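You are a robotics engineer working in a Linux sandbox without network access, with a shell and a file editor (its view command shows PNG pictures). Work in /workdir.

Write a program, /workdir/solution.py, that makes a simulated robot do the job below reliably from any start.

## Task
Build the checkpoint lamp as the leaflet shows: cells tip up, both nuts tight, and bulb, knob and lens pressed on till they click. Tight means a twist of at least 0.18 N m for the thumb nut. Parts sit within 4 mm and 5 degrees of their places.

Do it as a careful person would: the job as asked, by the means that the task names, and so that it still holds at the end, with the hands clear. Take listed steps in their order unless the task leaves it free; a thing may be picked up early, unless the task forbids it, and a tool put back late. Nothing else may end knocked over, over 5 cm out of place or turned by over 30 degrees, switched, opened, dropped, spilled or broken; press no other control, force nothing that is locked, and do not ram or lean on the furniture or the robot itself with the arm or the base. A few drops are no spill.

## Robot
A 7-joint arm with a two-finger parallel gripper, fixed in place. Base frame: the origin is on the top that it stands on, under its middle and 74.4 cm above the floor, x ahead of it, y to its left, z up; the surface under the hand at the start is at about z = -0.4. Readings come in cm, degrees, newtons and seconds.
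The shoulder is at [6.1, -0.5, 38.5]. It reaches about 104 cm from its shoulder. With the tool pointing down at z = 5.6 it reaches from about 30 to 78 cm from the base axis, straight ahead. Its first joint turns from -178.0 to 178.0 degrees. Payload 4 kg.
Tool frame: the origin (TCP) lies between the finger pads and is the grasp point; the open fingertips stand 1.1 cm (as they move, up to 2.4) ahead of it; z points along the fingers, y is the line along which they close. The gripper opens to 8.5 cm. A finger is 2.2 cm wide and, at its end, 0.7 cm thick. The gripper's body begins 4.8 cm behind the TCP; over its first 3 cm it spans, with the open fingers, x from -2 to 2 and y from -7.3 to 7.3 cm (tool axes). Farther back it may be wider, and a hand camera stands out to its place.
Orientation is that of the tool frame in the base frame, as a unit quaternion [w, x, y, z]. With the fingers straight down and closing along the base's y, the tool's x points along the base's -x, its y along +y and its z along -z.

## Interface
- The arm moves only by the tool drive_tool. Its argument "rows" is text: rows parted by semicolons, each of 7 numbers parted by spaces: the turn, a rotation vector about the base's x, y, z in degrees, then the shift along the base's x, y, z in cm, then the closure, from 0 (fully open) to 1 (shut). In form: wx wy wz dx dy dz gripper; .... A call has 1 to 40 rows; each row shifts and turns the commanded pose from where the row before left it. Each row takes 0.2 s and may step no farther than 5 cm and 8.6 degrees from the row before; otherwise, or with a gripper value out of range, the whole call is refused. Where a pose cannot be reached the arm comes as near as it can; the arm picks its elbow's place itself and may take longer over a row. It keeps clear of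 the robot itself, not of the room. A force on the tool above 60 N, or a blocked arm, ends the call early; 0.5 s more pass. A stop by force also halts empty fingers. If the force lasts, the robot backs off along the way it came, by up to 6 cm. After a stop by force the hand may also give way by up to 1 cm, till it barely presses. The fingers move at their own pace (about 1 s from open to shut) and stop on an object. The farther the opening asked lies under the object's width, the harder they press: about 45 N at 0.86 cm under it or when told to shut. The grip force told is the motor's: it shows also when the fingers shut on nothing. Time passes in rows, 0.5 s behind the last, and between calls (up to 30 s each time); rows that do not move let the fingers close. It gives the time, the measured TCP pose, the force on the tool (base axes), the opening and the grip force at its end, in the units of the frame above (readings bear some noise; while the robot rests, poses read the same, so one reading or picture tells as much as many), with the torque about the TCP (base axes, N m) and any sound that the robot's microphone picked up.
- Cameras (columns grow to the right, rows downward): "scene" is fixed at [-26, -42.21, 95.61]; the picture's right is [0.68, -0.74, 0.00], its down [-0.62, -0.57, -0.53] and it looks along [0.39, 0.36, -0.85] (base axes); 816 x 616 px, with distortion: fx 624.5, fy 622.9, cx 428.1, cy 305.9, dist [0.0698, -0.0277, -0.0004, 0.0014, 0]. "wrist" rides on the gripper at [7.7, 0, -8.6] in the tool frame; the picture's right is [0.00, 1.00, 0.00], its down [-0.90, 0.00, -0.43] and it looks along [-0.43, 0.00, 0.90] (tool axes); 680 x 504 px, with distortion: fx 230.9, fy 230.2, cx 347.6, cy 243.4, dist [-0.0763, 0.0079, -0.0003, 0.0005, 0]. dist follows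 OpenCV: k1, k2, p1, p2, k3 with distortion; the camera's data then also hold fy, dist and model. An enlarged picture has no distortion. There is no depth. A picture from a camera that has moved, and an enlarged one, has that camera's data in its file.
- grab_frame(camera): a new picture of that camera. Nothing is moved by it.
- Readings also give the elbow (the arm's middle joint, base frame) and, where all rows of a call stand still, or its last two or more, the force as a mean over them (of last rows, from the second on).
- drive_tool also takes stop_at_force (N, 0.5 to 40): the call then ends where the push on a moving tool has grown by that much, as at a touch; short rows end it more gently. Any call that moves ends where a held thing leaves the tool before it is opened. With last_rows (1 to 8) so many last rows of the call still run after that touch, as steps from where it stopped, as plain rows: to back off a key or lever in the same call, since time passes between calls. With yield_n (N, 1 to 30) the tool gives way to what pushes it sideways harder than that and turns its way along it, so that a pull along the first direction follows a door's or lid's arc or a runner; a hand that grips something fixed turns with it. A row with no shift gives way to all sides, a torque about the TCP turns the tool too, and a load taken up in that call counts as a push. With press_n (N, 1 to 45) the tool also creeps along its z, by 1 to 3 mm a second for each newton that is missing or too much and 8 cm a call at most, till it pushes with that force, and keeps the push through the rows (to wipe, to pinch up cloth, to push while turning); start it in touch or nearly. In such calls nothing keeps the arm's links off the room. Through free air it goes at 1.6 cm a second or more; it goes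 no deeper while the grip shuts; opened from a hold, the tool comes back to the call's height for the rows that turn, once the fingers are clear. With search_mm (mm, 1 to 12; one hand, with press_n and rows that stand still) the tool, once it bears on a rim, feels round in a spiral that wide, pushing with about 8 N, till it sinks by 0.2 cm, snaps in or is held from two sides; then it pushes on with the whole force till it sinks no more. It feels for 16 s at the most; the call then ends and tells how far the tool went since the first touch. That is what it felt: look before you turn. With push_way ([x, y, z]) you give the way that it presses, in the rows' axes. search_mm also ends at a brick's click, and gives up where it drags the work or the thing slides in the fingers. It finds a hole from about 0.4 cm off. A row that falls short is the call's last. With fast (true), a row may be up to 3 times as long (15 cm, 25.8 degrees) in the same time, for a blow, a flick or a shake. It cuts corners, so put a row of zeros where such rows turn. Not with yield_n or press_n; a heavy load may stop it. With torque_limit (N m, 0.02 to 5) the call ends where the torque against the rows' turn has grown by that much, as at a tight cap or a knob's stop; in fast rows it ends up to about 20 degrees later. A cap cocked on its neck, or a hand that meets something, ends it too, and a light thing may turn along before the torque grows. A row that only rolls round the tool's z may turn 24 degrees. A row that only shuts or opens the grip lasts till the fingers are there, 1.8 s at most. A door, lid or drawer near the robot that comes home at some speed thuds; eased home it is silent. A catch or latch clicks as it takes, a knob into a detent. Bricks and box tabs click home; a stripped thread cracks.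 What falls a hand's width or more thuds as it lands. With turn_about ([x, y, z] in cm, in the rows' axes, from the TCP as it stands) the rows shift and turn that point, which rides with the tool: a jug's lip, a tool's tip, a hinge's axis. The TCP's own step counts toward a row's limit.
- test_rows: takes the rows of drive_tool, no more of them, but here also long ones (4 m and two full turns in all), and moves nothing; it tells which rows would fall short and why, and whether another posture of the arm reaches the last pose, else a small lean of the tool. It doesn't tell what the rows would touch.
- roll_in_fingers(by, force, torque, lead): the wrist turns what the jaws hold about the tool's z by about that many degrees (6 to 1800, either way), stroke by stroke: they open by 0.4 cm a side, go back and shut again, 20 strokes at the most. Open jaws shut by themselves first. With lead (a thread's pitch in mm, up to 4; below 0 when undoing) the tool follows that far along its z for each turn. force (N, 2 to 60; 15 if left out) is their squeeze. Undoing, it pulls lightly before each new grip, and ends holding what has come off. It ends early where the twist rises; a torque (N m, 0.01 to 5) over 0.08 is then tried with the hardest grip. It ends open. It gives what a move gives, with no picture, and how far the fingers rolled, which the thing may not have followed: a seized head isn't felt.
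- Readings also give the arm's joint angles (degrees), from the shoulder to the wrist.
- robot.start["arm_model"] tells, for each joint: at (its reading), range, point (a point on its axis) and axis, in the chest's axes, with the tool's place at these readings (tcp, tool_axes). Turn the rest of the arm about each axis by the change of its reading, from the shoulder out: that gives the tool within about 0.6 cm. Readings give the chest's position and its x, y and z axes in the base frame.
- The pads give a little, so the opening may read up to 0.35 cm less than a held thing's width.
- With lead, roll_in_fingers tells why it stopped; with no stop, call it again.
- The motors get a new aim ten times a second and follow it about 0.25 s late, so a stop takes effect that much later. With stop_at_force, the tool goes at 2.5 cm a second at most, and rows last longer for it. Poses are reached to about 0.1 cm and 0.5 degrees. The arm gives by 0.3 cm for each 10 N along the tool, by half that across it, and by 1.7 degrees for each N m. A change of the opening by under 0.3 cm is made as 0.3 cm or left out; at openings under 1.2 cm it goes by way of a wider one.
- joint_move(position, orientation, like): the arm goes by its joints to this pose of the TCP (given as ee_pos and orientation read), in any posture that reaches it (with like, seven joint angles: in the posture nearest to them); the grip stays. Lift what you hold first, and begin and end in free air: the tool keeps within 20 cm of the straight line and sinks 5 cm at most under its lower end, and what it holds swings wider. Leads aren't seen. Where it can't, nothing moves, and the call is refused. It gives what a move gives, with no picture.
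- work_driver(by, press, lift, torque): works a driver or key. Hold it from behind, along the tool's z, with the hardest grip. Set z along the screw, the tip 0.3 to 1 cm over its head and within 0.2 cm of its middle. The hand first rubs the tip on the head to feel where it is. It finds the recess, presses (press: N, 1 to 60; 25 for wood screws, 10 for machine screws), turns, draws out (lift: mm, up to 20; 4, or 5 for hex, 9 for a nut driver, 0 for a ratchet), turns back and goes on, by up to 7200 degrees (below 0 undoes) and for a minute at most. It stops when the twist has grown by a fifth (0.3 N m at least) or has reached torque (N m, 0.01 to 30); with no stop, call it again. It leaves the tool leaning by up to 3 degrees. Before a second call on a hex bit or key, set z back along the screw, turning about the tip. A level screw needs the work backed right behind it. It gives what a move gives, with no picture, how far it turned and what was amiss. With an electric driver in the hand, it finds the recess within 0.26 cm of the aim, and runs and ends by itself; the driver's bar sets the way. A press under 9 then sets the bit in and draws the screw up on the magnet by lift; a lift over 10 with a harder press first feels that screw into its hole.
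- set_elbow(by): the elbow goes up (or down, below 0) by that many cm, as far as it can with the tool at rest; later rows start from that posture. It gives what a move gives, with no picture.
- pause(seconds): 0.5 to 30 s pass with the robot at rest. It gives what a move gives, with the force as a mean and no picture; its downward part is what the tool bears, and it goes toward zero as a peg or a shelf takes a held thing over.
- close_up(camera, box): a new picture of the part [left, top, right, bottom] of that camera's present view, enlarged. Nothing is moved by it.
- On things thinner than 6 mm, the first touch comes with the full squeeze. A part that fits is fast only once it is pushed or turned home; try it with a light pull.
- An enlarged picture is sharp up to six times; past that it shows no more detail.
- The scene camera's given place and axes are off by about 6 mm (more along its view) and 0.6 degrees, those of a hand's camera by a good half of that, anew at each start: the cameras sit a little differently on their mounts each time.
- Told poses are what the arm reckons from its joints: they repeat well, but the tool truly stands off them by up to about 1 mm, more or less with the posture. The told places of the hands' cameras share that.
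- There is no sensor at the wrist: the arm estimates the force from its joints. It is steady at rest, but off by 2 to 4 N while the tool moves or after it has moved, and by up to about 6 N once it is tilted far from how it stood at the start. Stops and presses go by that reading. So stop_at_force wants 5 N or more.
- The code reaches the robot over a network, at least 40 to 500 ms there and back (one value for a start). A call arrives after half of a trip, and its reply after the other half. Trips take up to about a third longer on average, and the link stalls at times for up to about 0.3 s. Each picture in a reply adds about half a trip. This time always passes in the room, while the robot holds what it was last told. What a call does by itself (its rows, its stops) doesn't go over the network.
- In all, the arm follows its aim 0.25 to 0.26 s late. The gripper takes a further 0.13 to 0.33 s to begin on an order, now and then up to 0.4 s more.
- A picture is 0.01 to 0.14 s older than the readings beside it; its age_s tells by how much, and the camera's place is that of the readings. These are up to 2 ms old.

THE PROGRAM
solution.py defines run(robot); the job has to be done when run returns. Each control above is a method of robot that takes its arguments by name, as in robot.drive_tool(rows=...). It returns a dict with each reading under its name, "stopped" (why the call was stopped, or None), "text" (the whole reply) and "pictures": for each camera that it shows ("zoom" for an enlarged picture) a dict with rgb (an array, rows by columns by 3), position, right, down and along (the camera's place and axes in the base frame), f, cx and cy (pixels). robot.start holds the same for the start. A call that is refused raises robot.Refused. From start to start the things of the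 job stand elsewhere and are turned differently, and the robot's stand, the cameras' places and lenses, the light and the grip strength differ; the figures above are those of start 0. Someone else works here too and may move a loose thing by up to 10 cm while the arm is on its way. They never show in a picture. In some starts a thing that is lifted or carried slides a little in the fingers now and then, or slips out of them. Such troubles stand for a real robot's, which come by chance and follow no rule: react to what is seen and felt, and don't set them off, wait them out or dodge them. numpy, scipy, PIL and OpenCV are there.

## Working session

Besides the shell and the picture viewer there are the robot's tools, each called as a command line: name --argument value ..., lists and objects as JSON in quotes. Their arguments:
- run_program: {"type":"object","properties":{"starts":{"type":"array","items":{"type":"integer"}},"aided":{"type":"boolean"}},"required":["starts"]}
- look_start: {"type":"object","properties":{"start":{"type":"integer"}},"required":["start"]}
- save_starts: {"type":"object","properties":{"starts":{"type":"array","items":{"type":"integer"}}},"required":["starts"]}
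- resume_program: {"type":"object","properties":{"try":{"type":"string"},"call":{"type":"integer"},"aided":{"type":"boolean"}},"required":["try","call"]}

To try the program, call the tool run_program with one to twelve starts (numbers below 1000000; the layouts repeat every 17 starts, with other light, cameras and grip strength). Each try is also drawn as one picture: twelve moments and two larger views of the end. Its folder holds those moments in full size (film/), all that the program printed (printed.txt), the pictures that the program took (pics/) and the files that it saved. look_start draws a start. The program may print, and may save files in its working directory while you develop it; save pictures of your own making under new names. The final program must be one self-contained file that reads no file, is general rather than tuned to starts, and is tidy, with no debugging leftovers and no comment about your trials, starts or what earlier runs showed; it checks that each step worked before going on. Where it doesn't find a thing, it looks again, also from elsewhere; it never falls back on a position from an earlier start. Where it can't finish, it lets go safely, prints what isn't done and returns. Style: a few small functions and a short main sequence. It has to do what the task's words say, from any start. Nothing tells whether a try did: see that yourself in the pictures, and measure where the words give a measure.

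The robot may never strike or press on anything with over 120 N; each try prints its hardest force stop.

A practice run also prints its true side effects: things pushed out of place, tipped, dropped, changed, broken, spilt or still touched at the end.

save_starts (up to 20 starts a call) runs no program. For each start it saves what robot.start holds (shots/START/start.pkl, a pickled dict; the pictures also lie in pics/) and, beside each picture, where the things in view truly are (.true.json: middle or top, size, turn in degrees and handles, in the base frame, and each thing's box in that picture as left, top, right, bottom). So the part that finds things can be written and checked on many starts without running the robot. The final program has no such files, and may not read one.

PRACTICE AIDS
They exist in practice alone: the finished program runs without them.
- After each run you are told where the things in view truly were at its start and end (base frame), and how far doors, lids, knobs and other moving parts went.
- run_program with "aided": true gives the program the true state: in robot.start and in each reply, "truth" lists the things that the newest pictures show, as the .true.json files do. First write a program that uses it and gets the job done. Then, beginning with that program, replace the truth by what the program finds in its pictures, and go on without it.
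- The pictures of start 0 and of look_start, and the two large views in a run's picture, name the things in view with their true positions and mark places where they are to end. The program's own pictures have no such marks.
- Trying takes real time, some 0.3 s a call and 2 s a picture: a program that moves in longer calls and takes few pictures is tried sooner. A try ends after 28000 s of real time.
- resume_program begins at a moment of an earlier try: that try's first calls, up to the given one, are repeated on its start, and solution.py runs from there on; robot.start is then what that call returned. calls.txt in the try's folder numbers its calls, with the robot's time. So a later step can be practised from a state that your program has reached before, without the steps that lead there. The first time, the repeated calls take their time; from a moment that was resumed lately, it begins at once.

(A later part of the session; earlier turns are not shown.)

```bash
cd /workdir && sed -n 1,520p src/b.py
```

```text
# ---------------------------------------------------------------- the arm

SHOULDER = np.array([6, 0, 38.5])
UPPER_ARM, FOREARM, HAND = 42.1, 31.4, 31
NEAREST, FARTHEST = 24.6, 71.5
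FULL_OPENING, FINGER_ROOM = 8.53, .8
DOWN = turn(x=180)
CAMERA = shift(7.65, 0, -8.65) @ turn(y=-25.5) @ turn(z=90)
STAND = [((-13, 12.5), (-13, 22), (0, 10.3)), ((-12, 0), (10, 22), (0, 100))]


def fingertip(opening):
    return np.sqrt(32.5 - (opening / 2 - .6) ** 2) - 3.3


def hand_boxes(opening):
    """Boxes round the fingers, the gripper's body, the camera and the wrist, in the tool frame."""
    pad, tip = opening / 2, fingertip(opening)
    half = [((-1.1, 1.1), (pad, pad + .75), (tip - 1.8, tip)), ((-1.4, 1.4), (pad, pad + 1.6), (tip - 4, tip - 1.6)),
            ((-2, 2), (pad, pad + 3.4), (-6, tip - 4)), ((-2, 2), (0, 6.3 + opening / 8), (-9, -4.8)),
            ((-3.8, 3.8), (0, 4.3), (-12, -7.3)), ((4, 10), (0, 1.5), (-12, -7.8)),
            ((-6, 8), (0, 5), (-18, -12)), ((-6, 6), (0, 6), (-38, -22))]
    return [(x, (side * y[0], side * y[1]), z) for x, y, z in half for side in (1, -1)]


def corners(box):
    return np.array(list(product(*box)))


def hand_points(opening):
    return np.vstack([corners([np.linspace(*span, 3) for span in box]) for box in hand_boxes(opening)])


def wrist(poses):
    return poses[..., :3, 3] - HAND * poses[..., :3, 2] - SHOULDER


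def posture(poses):
    """The joint angles for each pose, with the elbow up and the forearm little twisted."""
    x, y, z = wrist(poses).T
    reach = np.clip(length([x, y, z], axis=0), NEAREST - 5, FARTHEST)
    heading = np.arctan2(y, x)
    bend = np.arccos((reach ** 2 - UPPER_ARM ** 2 - FOREARM ** 2) / (2 * UPPER_ARM * FOREARM))
    lean = np.arctan2(np.hypot(x, y), z) - np.arcsin(FOREARM * np.sin(bend) / reach)
    forearm = Rotation.from_euler('ZY', np.c_[heading, lean + bend])
    hand = np.moveaxis(forearm.inv().as_matrix() @ poses[:, :3, :3], 0, -1)
    twist = np.arctan(hand[1, 2] / (hand[0, 2] + 1e-9))
    flex = np.arctan2(hand[0, 2] * np.cos(twist) + hand[1, 2] * np.sin(twist), hand[2, 2])
    roll = np.arctan2(hand[0, 1] - hand[1, 0], -hand[0, 0] - hand[1, 1]) - twist
    return np.degrees([heading, lean, 0 * x, bend, -twist, flex, -roll]).T


def tool_pose(joints):
    heading, lean, swivel, bend, twist, flex, roll = joints
    upper_arm = shift(*SHOULDER) @ turn(z=heading) @ turn(y=lean) @ shift(z=UPPER_ARM)
    forearm = upper_arm @ turn(z=-swivel) @ turn(y=bend) @ shift(z=FOREARM)
    return forearm @ turn(z=-twist) @ turn(y=flex) @ turn(z=180 - roll) @ shift(z=HAND)


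def postures_between(start, end):
    """Postures on the way from one to another that keep the tool from swinging wide."""
    middle, place = (start + end) / 2, (tool_pose(start) + tool_pose(end))[:3, 3] / 2
    if length(tool_pose(middle)[:3, 3] - place) < 4:
        return []
    carrying = np.eye(7)[[0, 1, 3]]
    middle += optimize.least_squares(lambda change: tool_pose(middle + change @ carrying)[:3, 3] - place,
                                     (-1, -1, -1), bounds=(-30, (30, 30, max(144 - middle[3], 0)))).x @ carrying
    return [*postures_between(start, middle), middle, *postures_between(middle, end)]


def strain(poses):
    """How awkward each pose is for the arm; 100 or more if it, or the way up from it, is out of reach."""
    lean = 1 + poses[:, 2, 2]
    barred = lean > .65
    for height in (16, 12, 9, 6, 3, 0):
        raised = shift(z=height) @ poses
        reach, (twist, flex, roll) = length(wrist(raised), axis=1), posture(raised).T[4:]
        barred |= (reach < NEAREST) | (reach > FARTHEST) | (abs(flex) > 110)
        barred |= np.maximum(abs(roll), abs(roll + twist)) > 155
    return 100 * barred + (roll / 130) ** 4 + (twist / 120) ** 2 + 8 * lean + (lean / .45) ** 4


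def elbow(poses):
    """Where the elbow stands over the table for each pose, and how much room it needs to swing about."""
    heading, lean, _, _, twist, flex, _ = np.radians(posture(poses)).T
    place = SHOULDER[:2] + UPPER_ARM * (np.sin(lean) * [np.cos(heading), np.sin(heading)]).T
    return place, 14 + 20 * abs(np.sin(twist) * np.sin(flex))


def similarity(poses, grip):
    """For each tool pose: 1 if it puts the fingers much where this grip does, 2 if it leans like it too."""
    _, closing, pointing = np.abs((poses[:, :3, :3] * grip[:3, :3]).sum(1)).T
    return (length((poses - grip)[:, :3, 3], axis=1) < 3) * (closing > .9) * (1 + (pointing > .97))


def within_reach(pose):
    """The pose, shifted level as little as the arm needs."""
    x, y, z = wrist(pose)
    limits = np.sqrt(np.maximum(np.square((NEAREST, FARTHEST)) - z ** 2, 100))
    factor = np.clip(np.hypot(x, y), *limits) / np.hypot(x, y) - 1
    return shift(factor * x, factor * y) @ pose


def bearing(point):
    x, y = point[:2] - SHOULDER[:2]
    return np.degrees(np.arctan2(y, x)), np.hypot(x, y)


def from_polar(heading, radius, height, lean_x=0, lean_y=0, roll=0):
    place = shift(*SHOULDER[:2]) @ turn(z=heading) @ shift(radius, 0, height)
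    return place @ turn(lean_x, lean_y) @ turn(z=roll) @ DOWN


def to_polar(pose):
    heading, radius = bearing(pose[:3, 3])
    own = turn(z=-heading) @ pose @ DOWN
    roll = np.degrees(np.arctan2(own[1, 0] - own[0, 1], own[0, 0] + own[1, 1]))
    return np.r_[heading, radius, pose[2, 3], difference(turn(z=roll), own)[:2], roll]


def sweep(start, end):
    """Poses from start to end, straight where far from the robot and round it where near."""
    first, last = to_polar(start), to_polar(end)
    change = np.abs(last - first)
    count = int(max((change[0] + length(change[3:5]) + change[5]) / 7,
                    length(difference(start, end)[3:]) / 2.5)) + 1
    poses = []
    for share in np.arange(1, count) / count:
        polar = first + share * (last - first)
        chord = bearing((start + share * (end - start))[:3, 3])[1]
        polar[1] = max(chord, (1 - share) * min(first[1], 32) + share * min(last[1], 32))
        poses.append(within_reach(from_polar(*polar)))
    return poses + [end]


def reaching_lean(radius):
    return -np.clip((radius - 22) / 2, 0, 20)


def upright(pose):
    """A pose over this one without its lean, but for a lean that adds to the reach."""
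    heading, radius, height, _, lean, roll = to_polar(pose)
    plain = from_polar(heading, radius, height, 0, np.clip(lean, reaching_lean(radius), 0), roll)
    x, y, _ = (wrist(pose) - wrist(plain)) / 2
    return within_reach(shift(x, y, .6 * np.hypot(x, y)) @ plain)


def route(start, end):
    """Short stretches of poses: the hand comes upright, crosses over, and leans as it is to end."""
    if len(sweep(start, end)) < 6:
        return [sweep(start, end)]
    crossing = sweep(upright(start), upright(end))
    return [sweep(start, upright(start)), *np.array_split(crossing, len(crossing) // 10 + 1), sweep(upright(end), end)]


def at_height(pose, height):
    return shift(z=height - pose[2, 3]) @ pose


class Arm:
    """The robot with its latest readings and the part that it holds, in the tool frame."""

    def __init__(self, robot):
        self.robot, self.closure, self.clicked = robot, 0, False
        self.held, self.picked_at, self.lost = None, None, {}
        self.read(robot.start)

    def read(self, reply):
        rotation = Rotation.from_quat(np.roll(reply['orientation'], -1))
        self.pose = shift(*reply['ee_pos']) @ turn(*rotation.as_rotvec(degrees=True))
        self.joints, self.opening = np.array(reply['joint angles']), reply['gripper_width']

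    def call(self, control, **arguments):
        """Works one of the robot's controls; tells why it was stopped, if it was."""
        reply = getattr(self.robot, control)(**arguments)
        self.read(reply)
        sounds, stopped = reply['text'].partition('heard:')[2].partition('\n')[0], reply['stopped'] or ''
        self.clicked |= 'snap' in sounds or 'click' in sounds
        if self.held and (self.opening < .3 * self.held.grip_width() or 'left the tool' in stopped):
            self.lost[self.held.kind], self.held = self.pose[:3, 3], None
            raise Failed('it slipped out of the fingers')
        return stopped

    def drive(self, steps, **options):
        rows = [' '.join(f'{value:.4f}' for value in (*step, self.closure)) for step in steps]
        return any(self.call('drive_tool', rows=';'.join(rows[first:first + 40]), **options)
                   for first in range(0, len(rows), 40))

    def steps(self, poses, pace):
        steps = []
        for start, end in zip((self.pose, *poses), poses):
            step = difference(start, end)
            count = int(max(length(step[:3]) / 8.5, length(step[3:]) / pace)) + 1
            steps += [step / count] * count
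        return steps

    def go(self, *poses, pace=3):
        if not all(map(self.is_at, poses)) and self.drive(self.steps(poses, pace)):
            raise Failed('the arm was stopped on its way')

    def swing(self, end):
        """Goes to a pose by the joints, which keeps the elbow up; where that is refused, by rows."""
        last = posture(end[None])[0]
        stations = [(tool_pose(joints), joints) for joints in postures_between(self.joints, last)] + [(end, last)]
        try:
            for pose, joints in stations:
                orientation = np.roll(Rotation.from_matrix(pose[:3, :3]).as_quat(), 1).tolist()
                if self.call('joint_move', position=pose[:3, 3].tolist(), orientation=orientation, like=joints.tolist()):
                    raise Failed('the arm was stopped on its way')
        except self.robot.Refused:
            self.go(*sweep(self.pose, end))

    def feel(self, goal, force=6, pace=.2):
        """Goes toward the goal; tells whether it met something. A true touch stops it twice at one place."""
        for attempt in range(8):
            before = self.pose
            if not self.drive(self.steps([goal], pace), stop_at_force=force):
                return False
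            if attempt and length(difference(before, self.pose)[3:]) < .2:
                break
        return True

    def is_at(self, goal):
        miss = difference(self.pose, goal)
        return length(miss[:3]) < 2 and length(miss[3:]) < .5

    def height_over(self, goal):
        return self.pose[2, 3] - goal[2, 3]

    def raise_elbow(self):
        if abs(self.joints[2]) > 30:
            self.call('set_elbow', by=30)

    def open_to(self, opening):
        self.closure = np.clip(1 - opening / FULL_OPENING, 0, 1)
        self.drive(np.zeros((1, 6)))

    def let_go(self):
        self.held = None
        self.open_to(self.opening + FINGER_ROOM)

    def press(self, force, **options):
        self.drive(np.zeros((10, 6)), press_n=force, push_way=[0, 0, -1], **options)

    def load(self):
        return replace(self.held, pose=self.pose @ self.held.pose)

    def points(self):
        return np.vstack([hand_points(self.opening)] + ([self.held.points()] if self.held else []))


# ---------------------------------------------------------------- the bench

CLUTTER_HEIGHT, LOOK_HEIGHT, KIT_RADIUS = 10.5, 30, 60


def disc(radius):
    return cv2.getStructuringElement(cv2.MORPH_ELLIPSE, (2 * round(radius) + 1,) * 2)


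class Table(Chart):
    """The table's level, where it has been seen, where it is bare, and the grips that proved blocked."""

    def __init__(self):
        super().__init__((20, 0), 100, .25)
        self.level, self.tones, self.blocked = -.5, None, []
        self.seen, self.wooden, self.bare = np.full(self.shape, .02), np.zeros(self.shape), np.zeros(self.shape, bool)

    def footprint(self, *clouds):
        mask = np.zeros(self.shape, np.uint8)
        for points in clouds:
            fill(mask, self.project(points), 1)
        return cv2.dilate(mask, disc(3)) > 0

    def hidden(self, view, parts):
        """Where the parts hide the table from a view."""
        eye = view.eye()
        bundles = [piece.points - eye for part in parts for piece in part.pieces()]
        return self.footprint(*(eye + rays * (self.level - eye[2]) / rays[:, 2:] for rays in bundles))

    def update(self, view, lamp):
        image, seen = self.mosaic([view], self.level)
        warmth = cv2.GaussianBlur((image / COLOUR_WEIGHTS)[..., 1:].sum(2), (0, 0), 2)
        plain = steepness(cv2.GaussianBlur(image, (0, 0), .7)) < .3
        if self.tones is None:
            self.tones = np.percentile(warmth[plain & (seen > .05)], (2, 70))
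        newer = (cv2.erode(seen, disc(3)) > .4 * self.seen) & ~self.hidden(view, lamp)
        self.wooden[newer] = np.interp(warmth[newer], self.tones, (0, 1))
        self.bare[newer] = (plain & (self.wooden > .3))[newer]
        self.seen[newer] = np.maximum(seen, self.seen)[newer]

    def depth(self, mask):
        return cv2.distanceTransform(np.uint8(mask), cv2.DIST_L2, 3) * self.step

    def top(self):
        """The table top without the walls, the leaflet and whatever else is not enclosed by it."""
        labels, _ = ndimage.label(self.depth(self.bare & (self.wooden > .48)) > 1.2)
        surely = (self.wooden > .8) & (length(self.places() - SHOULDER[:2], axis=2) < 55)
        roomy = (labels > 0) & (np.bincount(labels.ravel(), surely.ravel())[labels] * self.step ** 2 > 120)
        labels, _ = ndimage.label(self.depth(ndimage.binary_fill_holes(self.depth(~roomy) < 5)) > 3.6)
        return labels == np.bincount(labels.ravel(), minlength=2)[1:].argmax() + 1

    def lookup(self, layer, points):
        columns, rows = np.clip(np.round(self.project(points)), 0, self.shape[0] - 1).astype(int).T
        return layer[rows, columns].T


class Relief:
    """How high things surely and possibly stand over the table, leaving out the part that is handled."""

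    def __init__(self, table, lamp):
        self.table = table
        solid = np.full(table.shape, table.level, np.float32)
        clouds = [piece.points for part in lamp for piece in part.pieces()] + [corners(box) for box in STAND]
        for points in sorted(clouds, key=lambda points: points[:, 2].max()):
            fill(solid, table.project(points), points[:, 2].max())
        for base in lamp[:1]:
            table.bare |= table.footprint(base.points())
        top, near_robot = table.top(), lathe(None, (22, 0), at=SHOULDER).points[:, :2]
        self.wall_distance = table.depth(table.footprint(np.vstack([table.places()[top][::7], near_robot])))
        clutter, beyond = table.depth(~table.bare), table.depth(~top & (solid <= table.level + .1))
        self.sure = np.maximum(solid, table.level + np.minimum(4 * clutter - 1, 2) + np.minimum(1.5 * beyond, 30))
        self.likely = np.maximum(self.sure, table.level + CLUTTER_HEIGHT * (clutter > .3))
        possible = np.maximum(self.likely, table.level + np.minimum(20 * beyond, 60))
        self.layers = [(cv2.dilate(heights, disc(margin / table.step)), weight) for heights, margin, weight in (
            (self.sure, 0, 10), (self.sure, .5, 2), (self.sure, 1.5, .4), (possible, .25, 2), (possible, 2, .4))]

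    def overlap(self, heights, poses, points):
        placed = moved(poses, points)
        return (self.table.lookup(heights, placed) - placed[..., 2]).max(-1)

    def crowding(self, poses, points):
        """How short of room the elbow and these points of the tool are at each pose."""
        place, need = elbow(poses)
        cost = np.maximum(need - self.table.lookup(self.wall_distance, place), 0) ** 2
        return cost + sum(weight * np.log1p(np.maximum(self.overlap(heights, poses, points), 0))
                          for heights, weight in self.layers)

    def cost(self, poses, points):
        blocked = sum(similarity(poses, grip) for grip in self.table.blocked)
        return strain(poses) + self.crowding(poses, points) + 9 * blocked

    def safe_height(self, poses, points):
        """The tool's height at which these points pass over all that can be passed over."""
        heights = cv2.dilate(self.likely * (self.likely < 50), disc(8))
        return min((poses[:, 2, 3] + self.overlap(heights, poses, points)).max() + 2.5, 40)


class Bench:
    """All that is known: the arm, the camera's mount, the table, the wide views and the lamp so far."""

    def __init__(self, robot):
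        self.arm, self.mount, self.table = Arm(robot), np.eye(4), Table()
        self.views, self.lamp, self.home, self.scale = [], [], None, .97

    def relief(self):
        return Relief(self.table, self.lamp)

    def deck(self):
        """The part that the next one is put on."""
        return [part for part in self.lamp if part.kind in SLABS][-1]

    def picture(self, box):
        reply = self.arm.robot.close_up(camera='wrist', box=[int(value) for value in box])
        view = View(reply['pictures']['zoom'], self.mount)
        for finger in hand_boxes(self.arm.opening)[:10]:
            view.hide(moved(self.arm.pose, corners(finger)))
        view.clear = cv2.erode(view.clear, disc(view.f / 100))
        return view

    def close_view(self, part, margin=1.5):
        lens = self.arm.robot.start['pictures']['wrist']
        local = moved(inverse(self.arm.pose @ CAMERA), part.points())
        rays = local[:, :2] / np.maximum(local[:, 2:], 3)
        pixels = rays / (1 - lens['dist'][0] * (rays ** 2).sum(1))[:, None] * lens['f'] + (lens['cx'], lens['cy'])
        size = np.array(lens['rgb'].shape[1::-1])
        share = np.clip(((np.ptp(pixels, axis=0) + 2 * margin * lens['f'] / local[:, 2].mean()) / size).max(), .2, 1)
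        corner = np.clip((pixels.min(0) + pixels.max(0) - share * size) / 2, 0, (1 - share) * size)
        view = self.picture([*corner, *corner + share * size])
        if self.arm.held and self.arm.held.kind is not part.kind:
            view.hide(self.arm.load().points())
        return view

    def wide_views(self):
        views = [self.picture(box) for box in ((0, 0, 420, 311), (260, 0, 680, 311))]
        for view in views:
            if self.arm.held:
                view.hide(self.arm.load().points())
            self.table.update(view, self.lamp)
        self.views = [view for view in self.views if length(view.eye() - views[0].eye()) > 12] + views
        return views

    def forget(self, points):
        """Blanks what the kept views show round these points, because it has changed."""
        for view in self.views:
            view.hide(points)

    def travel(self, goal):
        """Up, across over everything, and down to the goal; the last way down feels for obstacles."""
        arm = self.arm
        way = np.concatenate([[arm.pose], *route(arm.pose, goal)])
        safe = self.relief().safe_height(way, arm.points())
        start, end = (within_reach(at_height(pose, max(safe, pose[2, 3]))) for pose in (arm.pose, goal))
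        arm.go(start)
        arm.raise_elbow()
        for stretch in route(start, end):
            if not arm.is_at(stretch[-1]):
                arm.swing(stretch[-1])
        if not arm.is_at(goal):
            arm.feel(goal, 10, pace=1)
        if not arm.is_at(goal):
            raise Failed('the arm did not get there')

    def approach(self, pose):
        """Goes to a pose to look from, or as near to it from the robot's side of the lamp as the walls allow."""
        relief, points = self.relief(), self.arm.points()
        way = (from_polar(bearing(self.lamp[0].middle())[0], 25, 0) - pose)[:2, 3]
        shares = np.linspace(0, 1, 16)
        poses = [shift(*share * way) @ pose for share in shares]
        poses = np.array([within_reach(at_height(pose, max(pose[2, 3], relief.safe_height(pose[None], points))))
                          for pose in poses])
        self.travel(poses[np.argmin(relief.crowding(poses, points) + shares * length(way) / 8)])

    def look_over(self, point):
        heading, radius = bearing(point)
        heading, radius = np.clip(heading, -120, 100), np.clip(radius - 8, 29 if heading > 70 else 22, 68)
        self.approach(within_reach(from_polar(heading, radius, LOOK_HEIGHT, 0, reaching_lean(radius))))
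        return self.wide_views()

    def look_at(self, part, tool, distance=22, slant=20):
        """A close view of the part, with the hand turned like the given tool pose."""
        self.approach(viewpoint(part, tool, distance, slant, self.arm.held))
        return self.close_view(part)


def above(part, roll=0):
    return from_polar(*bearing(part.middle()), LOOK_HEIGHT, roll=roll)


def viewpoint(part, tool, distance, slant, held=None):
    """The tool's pose from which the camera sees the part at that slant, past the fingers and their load."""
    limit = 40 if not held else -6 if held.kind in (COVER, LENS) else 5
    angle = np.clip(np.degrees(np.arcsin(tool[2, 0])) + slant, -8, limit)
    place = part.middle() - tool[:3, :3] @ (CAMERA[:3, 3] + distance * turn(y=-angle)[:3, 2])
    return shift(*place - tool[:3, 3]) @ tool


# ---------------------------------------------------------------- looking for parts

SURE_SCORE, GOOD_SCORE, FAIR_SCORE = .33, .25, .17
HAVE_LOOKALIKES = (CELL, NUT, KNOB)
HANDY_SPOTS = np.array([from_polar(*polar, 0)[:3, 3] for polar in product(range(-100, 76, 8), range(32, 60, 5))])


def find(views, kind, scale, level, centre, radius, allowed, tips=(0,)):
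    """The best match for a part that rests at this level in one of these ways, or None."""
    found = []
    for tipped in tips:
        shapes = resting_ways(kind, scale, level, tipped)
        near = [seed for seed in seeds(views, shapes, centre, radius) if length((seed.middle() - centre)[:2]) < radius]
        for seed in list(filter(allowed, near))[:6]:
            found += [measure(views, way) for way in likely_ways(views, seed)]
    return best_of(found)


def find_loose(bench, views, kind, centre, radius, ruled_out=()):
    """The best match on the table; a part that has fallen may also lie any way up, or on the lamp."""
    table, deck = bench.table, bench.deck()
    off_table = table.depth(~table.top())
    taken = [*ruled_out, *(part.middle() for part in bench.lamp[bench.lamp.index(deck):] if part.kind is not BASE)]

    def is_new(part):
        return all(length((part.middle() - spot)[:2]) > 2 for spot in taken)

    def is_over_lamp(part):
        return (np.abs(moved(inverse(deck.pose), part.middle())[0, :2]) < (10.5, 6)).all()

    def is_on_lamp(part):
        return is_new(part) and is_over_lamp(part)

    def is_on_table(part):
        return is_new(part) and not is_over_lamp(part) and table.lookup(off_table, part.points()).min() < 2

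    if kind not in bench.arm.lost or kind is COVER:
        return find(views, kind, bench.scale, table.level, centre, radius, is_on_table, [90 * (kind is BULB)])
    deck_level = deck.at(0, 0, BASE_DECK if deck.kind is BASE else COVER_DECK)[2, 3]
    return best_of(find(views, kind, bench.scale, level, centre, radius, allowed, kind.rests)
                   for level, allowed in ((table.level, is_on_table), (deck_level, is_on_lamp)))


def unseen_spot(bench, views, centre, visited):
    """The place of the table nearest to the centre that none of these views shows well, or None."""
    grid = np.dstack([Chart(centre, KIT_RADIUS, 4).places(), np.zeros((KIT_RADIUS // 2 + 1,) * 2)])
    seen = np.max([sight(view, grid) for view in views], axis=0)
    inside = bench.table.lookup(bench.table.depth(bench.table.top()), grid) > 4
    spots = [spot for spot in grid[inside & (seen < .35)] if length((spot - centre)[:2]) < KIT_RADIUS - 10
             and abs(bearing(spot)[0]) < 115 and all(length((spot - old)[:2]) > 12 for old in visited)]
    return min(spots, key=lambda spot: length(spot - centre), default=None)


def side_spot(table, spot):
    """A second place to look from: about 15 cm off the first, with open table between it and the spot."""
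    heading, radius = bearing(spot)
    apart = length(HANDY_SPOTS - from_polar(heading, max(radius, 30), 0)[:3, 3], axis=1)
    room = np.minimum(table.depth(table.top()), 15) + np.minimum(table.depth(table.bare), 4)
    openness = table.lookup(room, HANDY_SPOTS) + table.lookup(room, (HANDY_SPOTS + 2 * spot) / 3)
    return HANDY_SPOTS[np.argmax(openness - (apart - 15) ** 2 / 4)]


def confirm(bench, guess):
    """The part at a guessed place as new views from two sides show it, or None."""
    kind, spot = guess.kind, guess.middle()
    views = bench.look_over(side_spot(bench.table, spot)) + bench.look_over(spot)
    part = find_loose(bench, views, kind, spot, 4)
    if not part or part.score < (SURE_SCORE if kind in HAVE_LOOKALIKES else GOOD_SCORE):
        return None
    if kind in (NUT, KNOB) and kind in bench.arm.lost:
        bench.arm.open_to(FULL_OPENING)
```

```bash
cd /workdir && sed -n 520,990p src/b.py
```

```text
        bench.arm.open_to(FULL_OPENING)
        closer = way_up([bench.look_at(part, above(part, roll), 20, 35) for roll in (-50, 50)], part)
        return closer if closer.score > SURE_SCORE else part
    return part


def locate(bench, kind):
    """Goes to the likeliest places for a loose part, then to places that this search has not seen yet."""
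    centre, older = bench.arm.lost.get(kind, bench.lamp[0].middle()), bench.views[:-2]
    ruled_out, visited = [], []
    for _ in range(24):
        guess = find_loose(bench, bench.views, kind, centre, KIT_RADIUS, ruled_out)
        newer = [view for view in bench.views if view not in older]
        if guess and guess.score > FAIR_SCORE:
            if part := confirm(bench, guess):
                return part
            ruled_out.append(guess.middle())
        elif (spot := unseen_spot(bench, newer, centre, visited)) is not None:
            visited.append(spot)
            bench.look_over(spot)
        else:
            break
    bench.arm.lost[kind] = bench.lamp[0].middle()
    raise Failed('it is nowhere to be seen')


def survey(bench):
    """Rises over everything, looks round and finds the base."""
    arm = bench.arm
    heading = bearing(arm.pose[:3, 3])[0]
    arm.go(at_height(arm.pose, 45))
    arm.go(shift(*from_polar(heading, 34, 45)[:3, 3] - arm.pose[:3, 3]) @ arm.pose)
    for side in (1, 0, -1):
        arm.swing(from_polar(np.copysign(25, heading) * side, 28, 45))
        bench.wide_views()
    shapes = resting_ways(BASE, bench.scale, bench.table.level, 0)
    found = []
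    for seed in seeds(bench.views, shapes, (35, 0), 55)[:4]:
        found.append(fit(best_views(bench.views, seed)[:1], seed, [X, Y, Z, YAW], reaches=(1, .6, .4, .2, .1)))
    if not found:
        raise Failed('the base is nowhere to be seen')
    bench.lamp = [best_of(found)]


def calibrate(bench):
    """Views the base from all sides; that gives the camera's mount, the kit's size and the table's level."""
    base = bench.lamp[0]
    views = bench.look_over(base.middle())
    base = fit(bench.views, base, [X, Y, Z, YAW, SIZE], reaches=(1, 1, .6, .4))
    bench.table.bare |= bench.table.hidden(views[0], [base])
    relief, rolls = bench.relief(), np.arange(-150, 151, 10)
    for wish, tilt, distance in ((-90, 0, 20), (-90, 30, 26), (-90, -30, 24), (0, 0, 21), (90, -30, 24),
                                 (90, 30, 26), (90, 0, 20), (140, 0, 30)):
        tools = [above(base, roll) @ turn(y=tilt) for roll in rolls]
        poses = np.array([within_reach(viewpoint(base, tool, distance, 8)) for tool in tools])
        costs = relief.cost(poses, hand_points(FULL_OPENING)) + np.abs(rolls - wish) / 20
        if costs.min() < 20:
            views.append(bench.look_at(base, poses[costs.argmin()], distance, 8))
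    base = fit(views, base, [X, Y, Z, YAW, SIZE, *MOUNT], reaches=(1.5, 1, 1, .6, .4, .25, .15, .1, .1))
    if base.score < .5:
        raise Failed('the base could not be measured')
    bench.lamp, bench.scale, bench.table.level = [base], base.scale, base.pose[2, 3]


def sight_lamp(bench, roll=0):
    """Measures where the lamp stands now; looks for it from above if it has been moved."""
    for _ in range(3):
        deck = bench.deck()
        others = [part for part in bench.lamp if part is not deck]
        found = fit([bench.look_at(deck, above(deck, roll), 26, 8)], deck, [X, Y, YAW], others)
        settled = found.score > .5
        if not settled:
            views = bench.look_over(deck.middle())
            found = find(views, deck.kind, bench.scale, deck.pose[2, 3], deck.middle(), 15, None)
            if not found or found.score < FAIR_SCORE:
                continue
            found = found if found.pose[:3, 0] @ deck.pose[:3, 0] > 0 else swivelled(found, 180)
        bench.lamp = [replace(part, pose=found.pose @ inverse(deck.pose) @ part.pose) for part in bench.lamp]
        if settled:
            return
    raise Failed('the lamp could not be measured')


# ---------------------------------------------------------------- picking and placing

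def grips(part):
    """Tool poses that pinch the part, clear of its shoulder and of what it rests on.

    There is one array of them for each angle between the tool and the part.
    """
    hold, axis = part.kind.hold, part.pose[:3, 2]
    centre, ahead = part.grip_point() @ turn(x=hold.cant), fingertip(part.grip_width())
    room = centre[2, 3] - min(part.points()[:, 2].min(), part.pose[2, 3]) - .17
    for tilt in hold.tilts:
        poses = []
        for spin in hold.spins:
            pose = centre @ turn(z=spin) @ DOWN @ turn(y=tilt)
            lean, cant, steep = pose[2, 0], abs(pose[2, 1]), -pose[2, 2]
            if steep > .35 and cant < .1:
                across = lean * (.55 if room > .8 else 1)
                spare = room - abs(lean) * (1.1 - abs(across))
                tip = pose @ shift(across, 0, min(hold.depth * part.scale, spare / steep))
                lowest = moved(inverse(part.pose) @ tip, np.array([(-1.1, 0, 0), (1.1, 0, 0)]))[:, 2].min()
                poses.append(shift(*axis * max(hold.shoulder * part.scale + .2 - lowest, 0)) @ tip @ shift(z=-ahead))
        if poses:
            yield np.array(poses)


def by_its_ends(part):
    size = max(piece.points[:, 2].max() for piece in part.kind.pieces)
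    return part.held_by(Hold(size / 2, size, part.kind.hold.depth, cant=90, spins=(0, 180)))


def by_its_rim(lens, side):
    return lens.held_by(Hold(.3, .55, 1.6, offset=4.1 * side, spins=(0, 180), tilts=tuple(range(145, 216, 5))))


def open_hand(part):
    return hand_points(part.grip_width() + FINGER_ROOM)


Plan = namedtuple('Plan', 'cost part pick put')


def plans(relief, part, goals, extra=0):
    """For each way to hold the part: the best tool poses to pick it and to put it at one of the goals."""
    is_round = part.kind not in SLABS and not (part.kind.hold.offset or part.kind.hold.cant)
    for picks in grips(part):
        costs = relief.cost(picks, open_hand(part))
        for k in np.argsort(costs)[:1 if is_round else None]:
            hold = inverse(part.pose) @ picks[k]
            puts = goals @ turn(z=-is_round * np.degrees(np.arctan2(hold[0, 1], -hold[1, 1]))) @ hold
            more = relief.cost(puts, open_hand(part)) + extra
            yield Plan(costs[k] + more.min(), part, picks[k], puts[more.argmin()])


def cheapest(options):
    return min(options, key=lambda plan: plan.cost, default=Plan(np.inf, None, None, None))


def seats(bench, kind, spot):
    """The poses in which a part may be let go at a spot of the lamp; the cover's pin has to be within reach."""
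    seat = shift(z=kind.drop) @ bench.deck().at(*spot)
    if kind is COVER:
        handy = min(NEAREST + 2, bearing(seat[:3, 3])[1])
        return np.array([way for way in (seat, seat @ turn(z=180)) if bearing((way @ shift(*PIN))[:3, 3])[1] > handy])
    return np.array([seat @ turn(z=spin) for spin in kind.hold.spins])


def detour(bench, relief, part, tipped, price=8):
    """A plan that sets the part down in the open, tipped by that much, so that it can be gripped better."""
    table, radius = bench.table, length(part.points() - part.middle(), axis=1).max()
    room = table.lookup(table.depth(relief.likely < table.level + .5), HANDY_SPOTS) - radius
    way = length(HANDY_SPOTS - part.middle(), axis=1) + length(HANDY_SPOTS - bench.lamp[0].middle(), axis=1)
    rests = [resting(part.kind, part.scale, table.level, tipped, yaw).pose for yaw in range(0, 360, 15)]
    goals = np.array([shift(*spot) @ rest for spot in HANDY_SPOTS for rest in rests])
    extra = np.repeat(way / 15 - np.minimum(room, 6) + 10 * np.maximum(1 - room, 0), len(rests))
    if tipped == 90:
        regrip = shift(z=part.kind.hold.height) @ turn(z=180) @ DOWN @ turn(y=-45) @ shift(z=-2)
        extra += relief.cost(goals @ regrip, open_hand(part))
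    best = np.argsort(extra)[:144]
    goals, extra = goals[best], extra[best] - extra.min()
    if tipped:
        goals, extra = np.vstack([goals, goals @ turn(z=180)]), np.tile(extra, 2)
    return cheapest(plans(relief, part, goals, extra + price))


def detours(bench, relief, part):
    """Ways toward a better grip: a part on its head is laid down, one on its side is stood up or moved as it lies."""
    if part.kind is LENS and part.tipped() > 90:
        return [detour(bench, relief, by_its_rim(part, side), 90) for side in (1, -1)]
    tipped = 90 if part.kind is BULB else 0 if part.tipped() <= 90 else 70 if part.kind is RING else 90
    ways = [detour(bench, relief, part, tipped)]
    if part.tipped() == 90 and part.kind is not LENS:
        ways.append(detour(bench, relief, by_its_ends(part), 90, price=14 if part.kind is BULB else 30))
    elif part.tipped() == 90:
        ways.append(detour(bench, relief, part, 90, price=30))
    return ways


def direct_plan(bench, relief, part, spot):
    """The best plan that takes the part straight to its spot. Only cells and the bulb may be righted on the way."""
    may_lean = part.kind in (CELL, BULB) or not (part.kind is NUT or part.tipped())
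    options = plans(relief, part, seats(bench, part.kind, spot))
    return cheapest(plan for plan in options if may_lean or plan.put[2, 2] < -.999)


def descend(arm, goal, heights):
    """Goes down over the goal by stages, aiming anew at each; tells whether it met something."""
    return any(arm.feel(shift(z=height) @ goal) for height in heights)


def pick(bench, part, tool):
    """Measures the part once more from just over it and grips it. A grip counts as blocked till it has worked."""
    arm, width = bench.arm, part.grip_width()
    top = part.points()[:, 2].max() - moved(tool, open_hand(part))[:, 2].min()
    arm.open_to(width + FINGER_ROOM)
    bench.table.blocked.append(tool)
    bench.travel(shift(z=top + 1.2) @ tool)
    view = bench.close_view(part)
    found = measure([view], part)
    if found.score < FAIR_SCORE or length(found.middle() - part.middle()) > .7:
        raise Failed('it is no longer where it was seen')
    if part.is_lying():
        found = fit([view, *bench.views[-2:]], part, [X, Y, Z, YAW])
    tool = found.pose @ inverse(part.pose) @ tool
    closing, flat = tool[:3, 1], np.cross(tool[:3, 1], (0, 0, 1))
    for sidestep in (0 * flat, .35 * closing, -.35 * closing, .5 * flat, -.5 * flat):
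        descend(arm, shift(*sidestep) @ tool, (top + .4, .3, 0))
        if arm.height_over(tool) < .35:
            break
    else:
        raise Failed('the hand met something beside it')
    arm.open_to(0)
    if abs(arm.opening - width) > .35:
        raise Failed('the fingers did not close on it')
    held = replace(found, pose=inverse(arm.pose) @ found.pose)
    arm.held, arm.picked_at = replace(held, pose=shift(y=-held.grip_point()[1, 3]) @ held.pose), arm.pose
    bench.table.blocked.clear()
    bench.forget(found.points())


def set_down(bench, tool):
    arm = bench.arm
    bench.travel(shift(z=2) @ tool)
    if not arm.feel(shift(z=-1.5) @ tool):
        raise Failed('there is nothing to set it on')
    arm.let_go()
    arm.feel(within_reach(arm.pose @ shift(z=-2.5)), pace=1)


def look_again(bench):
    """Looks anew at the place where the hand has been."""
    place = at_height(bench.arm.pose, 0)
    bench.forget(moved(place, lathe(None, (13, 0), (13, 6)).points))
    bench.look_over(place[:3, 3])


def tall_neighbours(bench, part):
    """The lens if it stands near the part: it is the one loose part that reaches up to the gripper's body."""
    lens = part.kind is not LENS and find_loose(bench, bench.views, LENS, part.middle(), 30)
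    return [lens] if lens and lens.score > FAIR_SCORE else []


def fetch(bench, kind, spot):
    """Takes a part so that it can be put on its spot; tells the tool's pose there."""
    for detours_made in range(5):
        part = locate(bench, kind)
        bench.table.bare |= bench.table.hidden(bench.views[-1], [part])
        relief = Relief(bench.table, bench.lamp + tall_neighbours(bench, part))
        direct, roundabout = direct_plan(bench, relief, part, spot), cheapest(detours(bench, relief, part))
        if direct.cost < roundabout.cost + 20 * detours_made:
            pick(bench, part, direct.pick)
            return direct.put
        pick(bench, roundabout.part, roundabout.pick)
        set_down(bench, roundabout.put)
        look_again(bench)
    raise Failed('it could not be gripped as needed')


def cover_in_hand(bench):
    """The held cover as the camera sees it; it can turn round its socket between the fingers."""
    arm = bench.arm
    seen = fit([bench.close_view(arm.load(), 1)], arm.load(), [X, Y, Z, YAW], reaches=(1, .5, .3, .2, .1))
    if seen.score < .4:
        raise Failed('it has slid in the fingers')
    return replace(arm.held, pose=arm.held.pose @ turn(z=difference(arm.load().pose, seen.pose)[2]))


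def stud_offset(bench, spot, tool):
    """How far the stud stands off the middle of its hole in the cover."""
    stud = Part(STUD, bench.deck().at(*spot), bench.scale)
    found = fit([bench.look_at(stud, tool, 18)], stud, [X, Y], reaches=(.25, .15, .1, .05))
    return (found.pose - stud.pose)[:3, 3]


def aim(bench, spot, tool):
    """The tool's pose, turned much like the given one, that puts the held part on its spot."""
    arm, kind = bench.arm, bench.arm.held.kind
    if kind is COVER:
        bench.travel(shift(z=kind.entry + 3) @ tool)
        arm.held = cover_in_hand(bench)
    else:
        sight_lamp(bench, to_polar(tool)[5])
    goals = seats(bench, kind, spot) @ inverse(arm.held.pose)
    if kind is NUT:
        goals = shift(*stud_offset(bench, spot, tool)) @ goals
    return min(goals, key=lambda goal: length(difference(goal, tool)[:3]))


def insert(bench, goal):
    """Lowers the held part till it bears, and feels round for its seat if it bears too early."""
    arm, kind = bench.arm, bench.arm.held.kind
    entry = kind.entry * bench.scale - kind.drop
    bench.travel(shift(z=entry + 2) @ goal)
    arm.clicked = False
    touched = descend(arm, goal, (entry + 1.2, entry + .7, entry + .3, 0 if kind.drop else -.8))
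    if not touched and not kind.drop:
        raise Failed('it met no seat')
    if arm.height_over(goal) > min(.75 * entry, 1.3):
        arm.press(10, search_mm=4)
    if arm.height_over(goal) > np.clip(.75 * entry, .6, 1.3):
        raise Failed('it does not go in')


def leave(bench):
    bench.arm.let_go()


def push_on_top(bench, part):
    """Presses on the middle of a part's top with the shut fingers."""
    arm, top = bench.arm, part.points()[:, 2].max()
    tools = np.array([from_polar(*bearing(part.middle()), top, 0, lean, roll) @ shift(z=-fingertip(0))
                      for lean in range(-15, 16, 5) for roll in range(-120, 121, 20)])
    tool = tools[bench.relief().cost(tools, hand_points(0)).argmin()]
    bench.travel(shift(z=1.5) @ tool)
    arm.open_to(0)
    descend(arm, tool, (1, -.5))
    for force in (32, 45, 45):
        if not arm.clicked and arm.height_over(tool) > -.4:
            arm.press(force)


def click_home(bench):
    """Presses the part till it clicks: gently in the grip, then from above, since it would slide in the fingers."""
    arm, part = bench.arm, bench.lamp[-1]
    grip, origin = arm.pose, arm.picked_at
    if not arm.clicked:
        arm.press(20)
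    arm.let_go()
    if not arm.clicked:
        push_on_top(bench, part)
    if not arm.clicked:
        pick(bench, part, grip)
        arm.picked_at = origin
        raise Failed('it does not click')


def screw_tight(bench):
    arm = bench.arm
    seated = bench.lamp[-1].pose @ inverse(arm.held.pose)
    width, arm.held = arm.opening, None
    for _ in range(8):
        stopped = arm.call('roll_in_fingers', by=1800, force=15, torque=.3, lead=2.5)
        arm.open_to(width + FINGER_ROOM)
        if 'torque asked' in stopped:
            return
        arm.feel(at_height(arm.pose, seated[2, 3] + .3))
    raise Failed('it does not come tight')


def inspect(bench):
    """Looks whether the lamp's newest part sits as it should, from other sides too if need be."""
    sight_lamp(bench)
    *others, part = bench.lamp
    for roll in (0, 80, -80):
        found = measure([bench.look_at(part, above(part, roll), 26)], part, others)
        if found.score > FAIR_SCORE and length(found.middle() - part.middle()) < .35:
            return
    raise Failed('it does not sit on its place')


def install(bench, kind, spot, fasten):
    tool = fetch(bench, kind, spot)
    goal = aim(bench, spot, tool)
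    insert(bench, goal)
    bench.lamp.append(Part(kind, shift(z=-kind.drop) @ goal @ bench.arm.held.pose, bench.scale))
    try:
        fasten(bench)
        inspect(bench)
    except (Failed, bench.arm.robot.Refused):
        bench.lamp.pop()
        raise


def stud_room(poses, scale):
    """How far both studs stand beyond the nearest place that an upright hand can reach."""
    studs = moved(poses, np.array([(*stud, 0) for stud in STUDS]) * scale)
    return length((studs - SHOULDER)[..., :2], axis=-1).min(-1) - NEAREST


def better_place(bench):
    """A pose near the one in which the base was found, with more room at the studs."""
    moves = np.array([move for move in product(np.arange(-4, 4.1, .5), np.arange(-4, 4.1, .5), range(-24, 25, 4))
                      if length(move[:2]) < 4.1])
    goals = np.array([shift(x, y) @ bench.home @ turn(z=yaw) for x, y, yaw in moves])
    lack = np.maximum(2 - stud_room(goals, bench.scale), 0)
    rim = corners([np.linspace(-12.7, 12.7, 26), np.linspace(-8.2, 8.2, 17), [.5]]) * bench.scale
    crowding = (bench.table.lookup(Relief(bench.table, []).sure, moved(goals, rim)) > bench.table.level + .5).sum(1)
    return goals[np.argmin(10 * lack ** 2 + crowding + length(moves / (1, 1, 6), axis=1))]


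def slide_base(bench, goal):
    """Slides the base with two fingers that stand loosely in its bores; a second pull takes up the arm's give."""
    arm, base = bench.arm, bench.lamp[0]
    plan = cheapest(plan for plan in plans(Relief(bench.table, []), base, goal[None]) if plan.pick[2, 2] < -.9)
    arm.open_to(base.grip_width() + 1.8)
    bench.travel(shift(z=3) @ plan.pick)
    if fit([bench.close_view(base)], base, [X, Y]).score < .4 or descend(arm, plan.pick, (2, 0)):
        raise Failed('it is no longer where it was seen')
    arm.open_to(base.grip_width() + .35)
    arm.feel(plan.put, 30)
    arm.feel(plan.put, 30)
    arm.open_to(base.grip_width() + 1.8)
    bench.lamp = [replace(base, pose=goal)]
    sight_lamp(bench)


def find_base(bench):
    survey(bench)
    calibrate(bench)
    bench.home = bench.lamp[0].pose


def make_room(bench):
    if stud_room(bench.lamp[0].pose, bench.scale) < .6:
        slide_base(bench, better_place(bench))
    if stud_room(bench.lamp[0].pose, bench.scale) < 0:
        raise Failed('its studs are too near the robot')


def recover(bench):
    """Puts back what the hand holds, and rises to look at what has happened."""
    if bench.arm.held:
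        set_down(bench, bench.arm.picked_at)
    else:
        bench.arm.let_go()
    look_again(bench)
    if bench.home is not None:
        with suppress(Failed):
            sight_lamp(bench)


def persist(bench, name, step, *arguments):
    """Tries a step till it works; tells whether it did."""
    for attempt in range(8):
        try:
            if attempt:
                recover(bench)
            step(bench, *arguments)
            return True
        except (Failed, bench.arm.robot.Refused) as failure:
            print(f'{name}: {failure}')
    return False


def withdraw(bench):
    if bench.arm.held:
        set_down(bench, bench.arm.picked_at)
    bench.travel(from_polar(0, 30, 40))


STEPS = [('finding the base', find_base),
         ('placing the base', make_room),
         *[('cell', install, CELL, (*bore, 1.8), leave) for bore in BORES],
         ('cover', install, COVER, (0, 0, BASE_DECK), leave),
         *[('thumb nut', install, NUT, (*stud, COVER_DECK), screw_tight) for stud in STUDS],
         ('reflector ring', install, RING, (0, 0, COVER_DECK), leave),
         ('bulb', install, BULB, (0, 0, 4.56), click_home),
         ('knob', install, KNOB, (*PIN, COVER_DECK), click_home),
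         ('lens', install, LENS, (0, 0, COVER_DECK), click_home)]


def run(robot):
    bench, steps = Bench(robot), list(STEPS)
    while steps and persist(bench, *steps[0]):
        steps.pop(0)
    persist(bench, 'hand', withdraw)
    print('Not done: ' + ', '.join(step[0] for step in steps) if steps else 'The lamp is built.')
```

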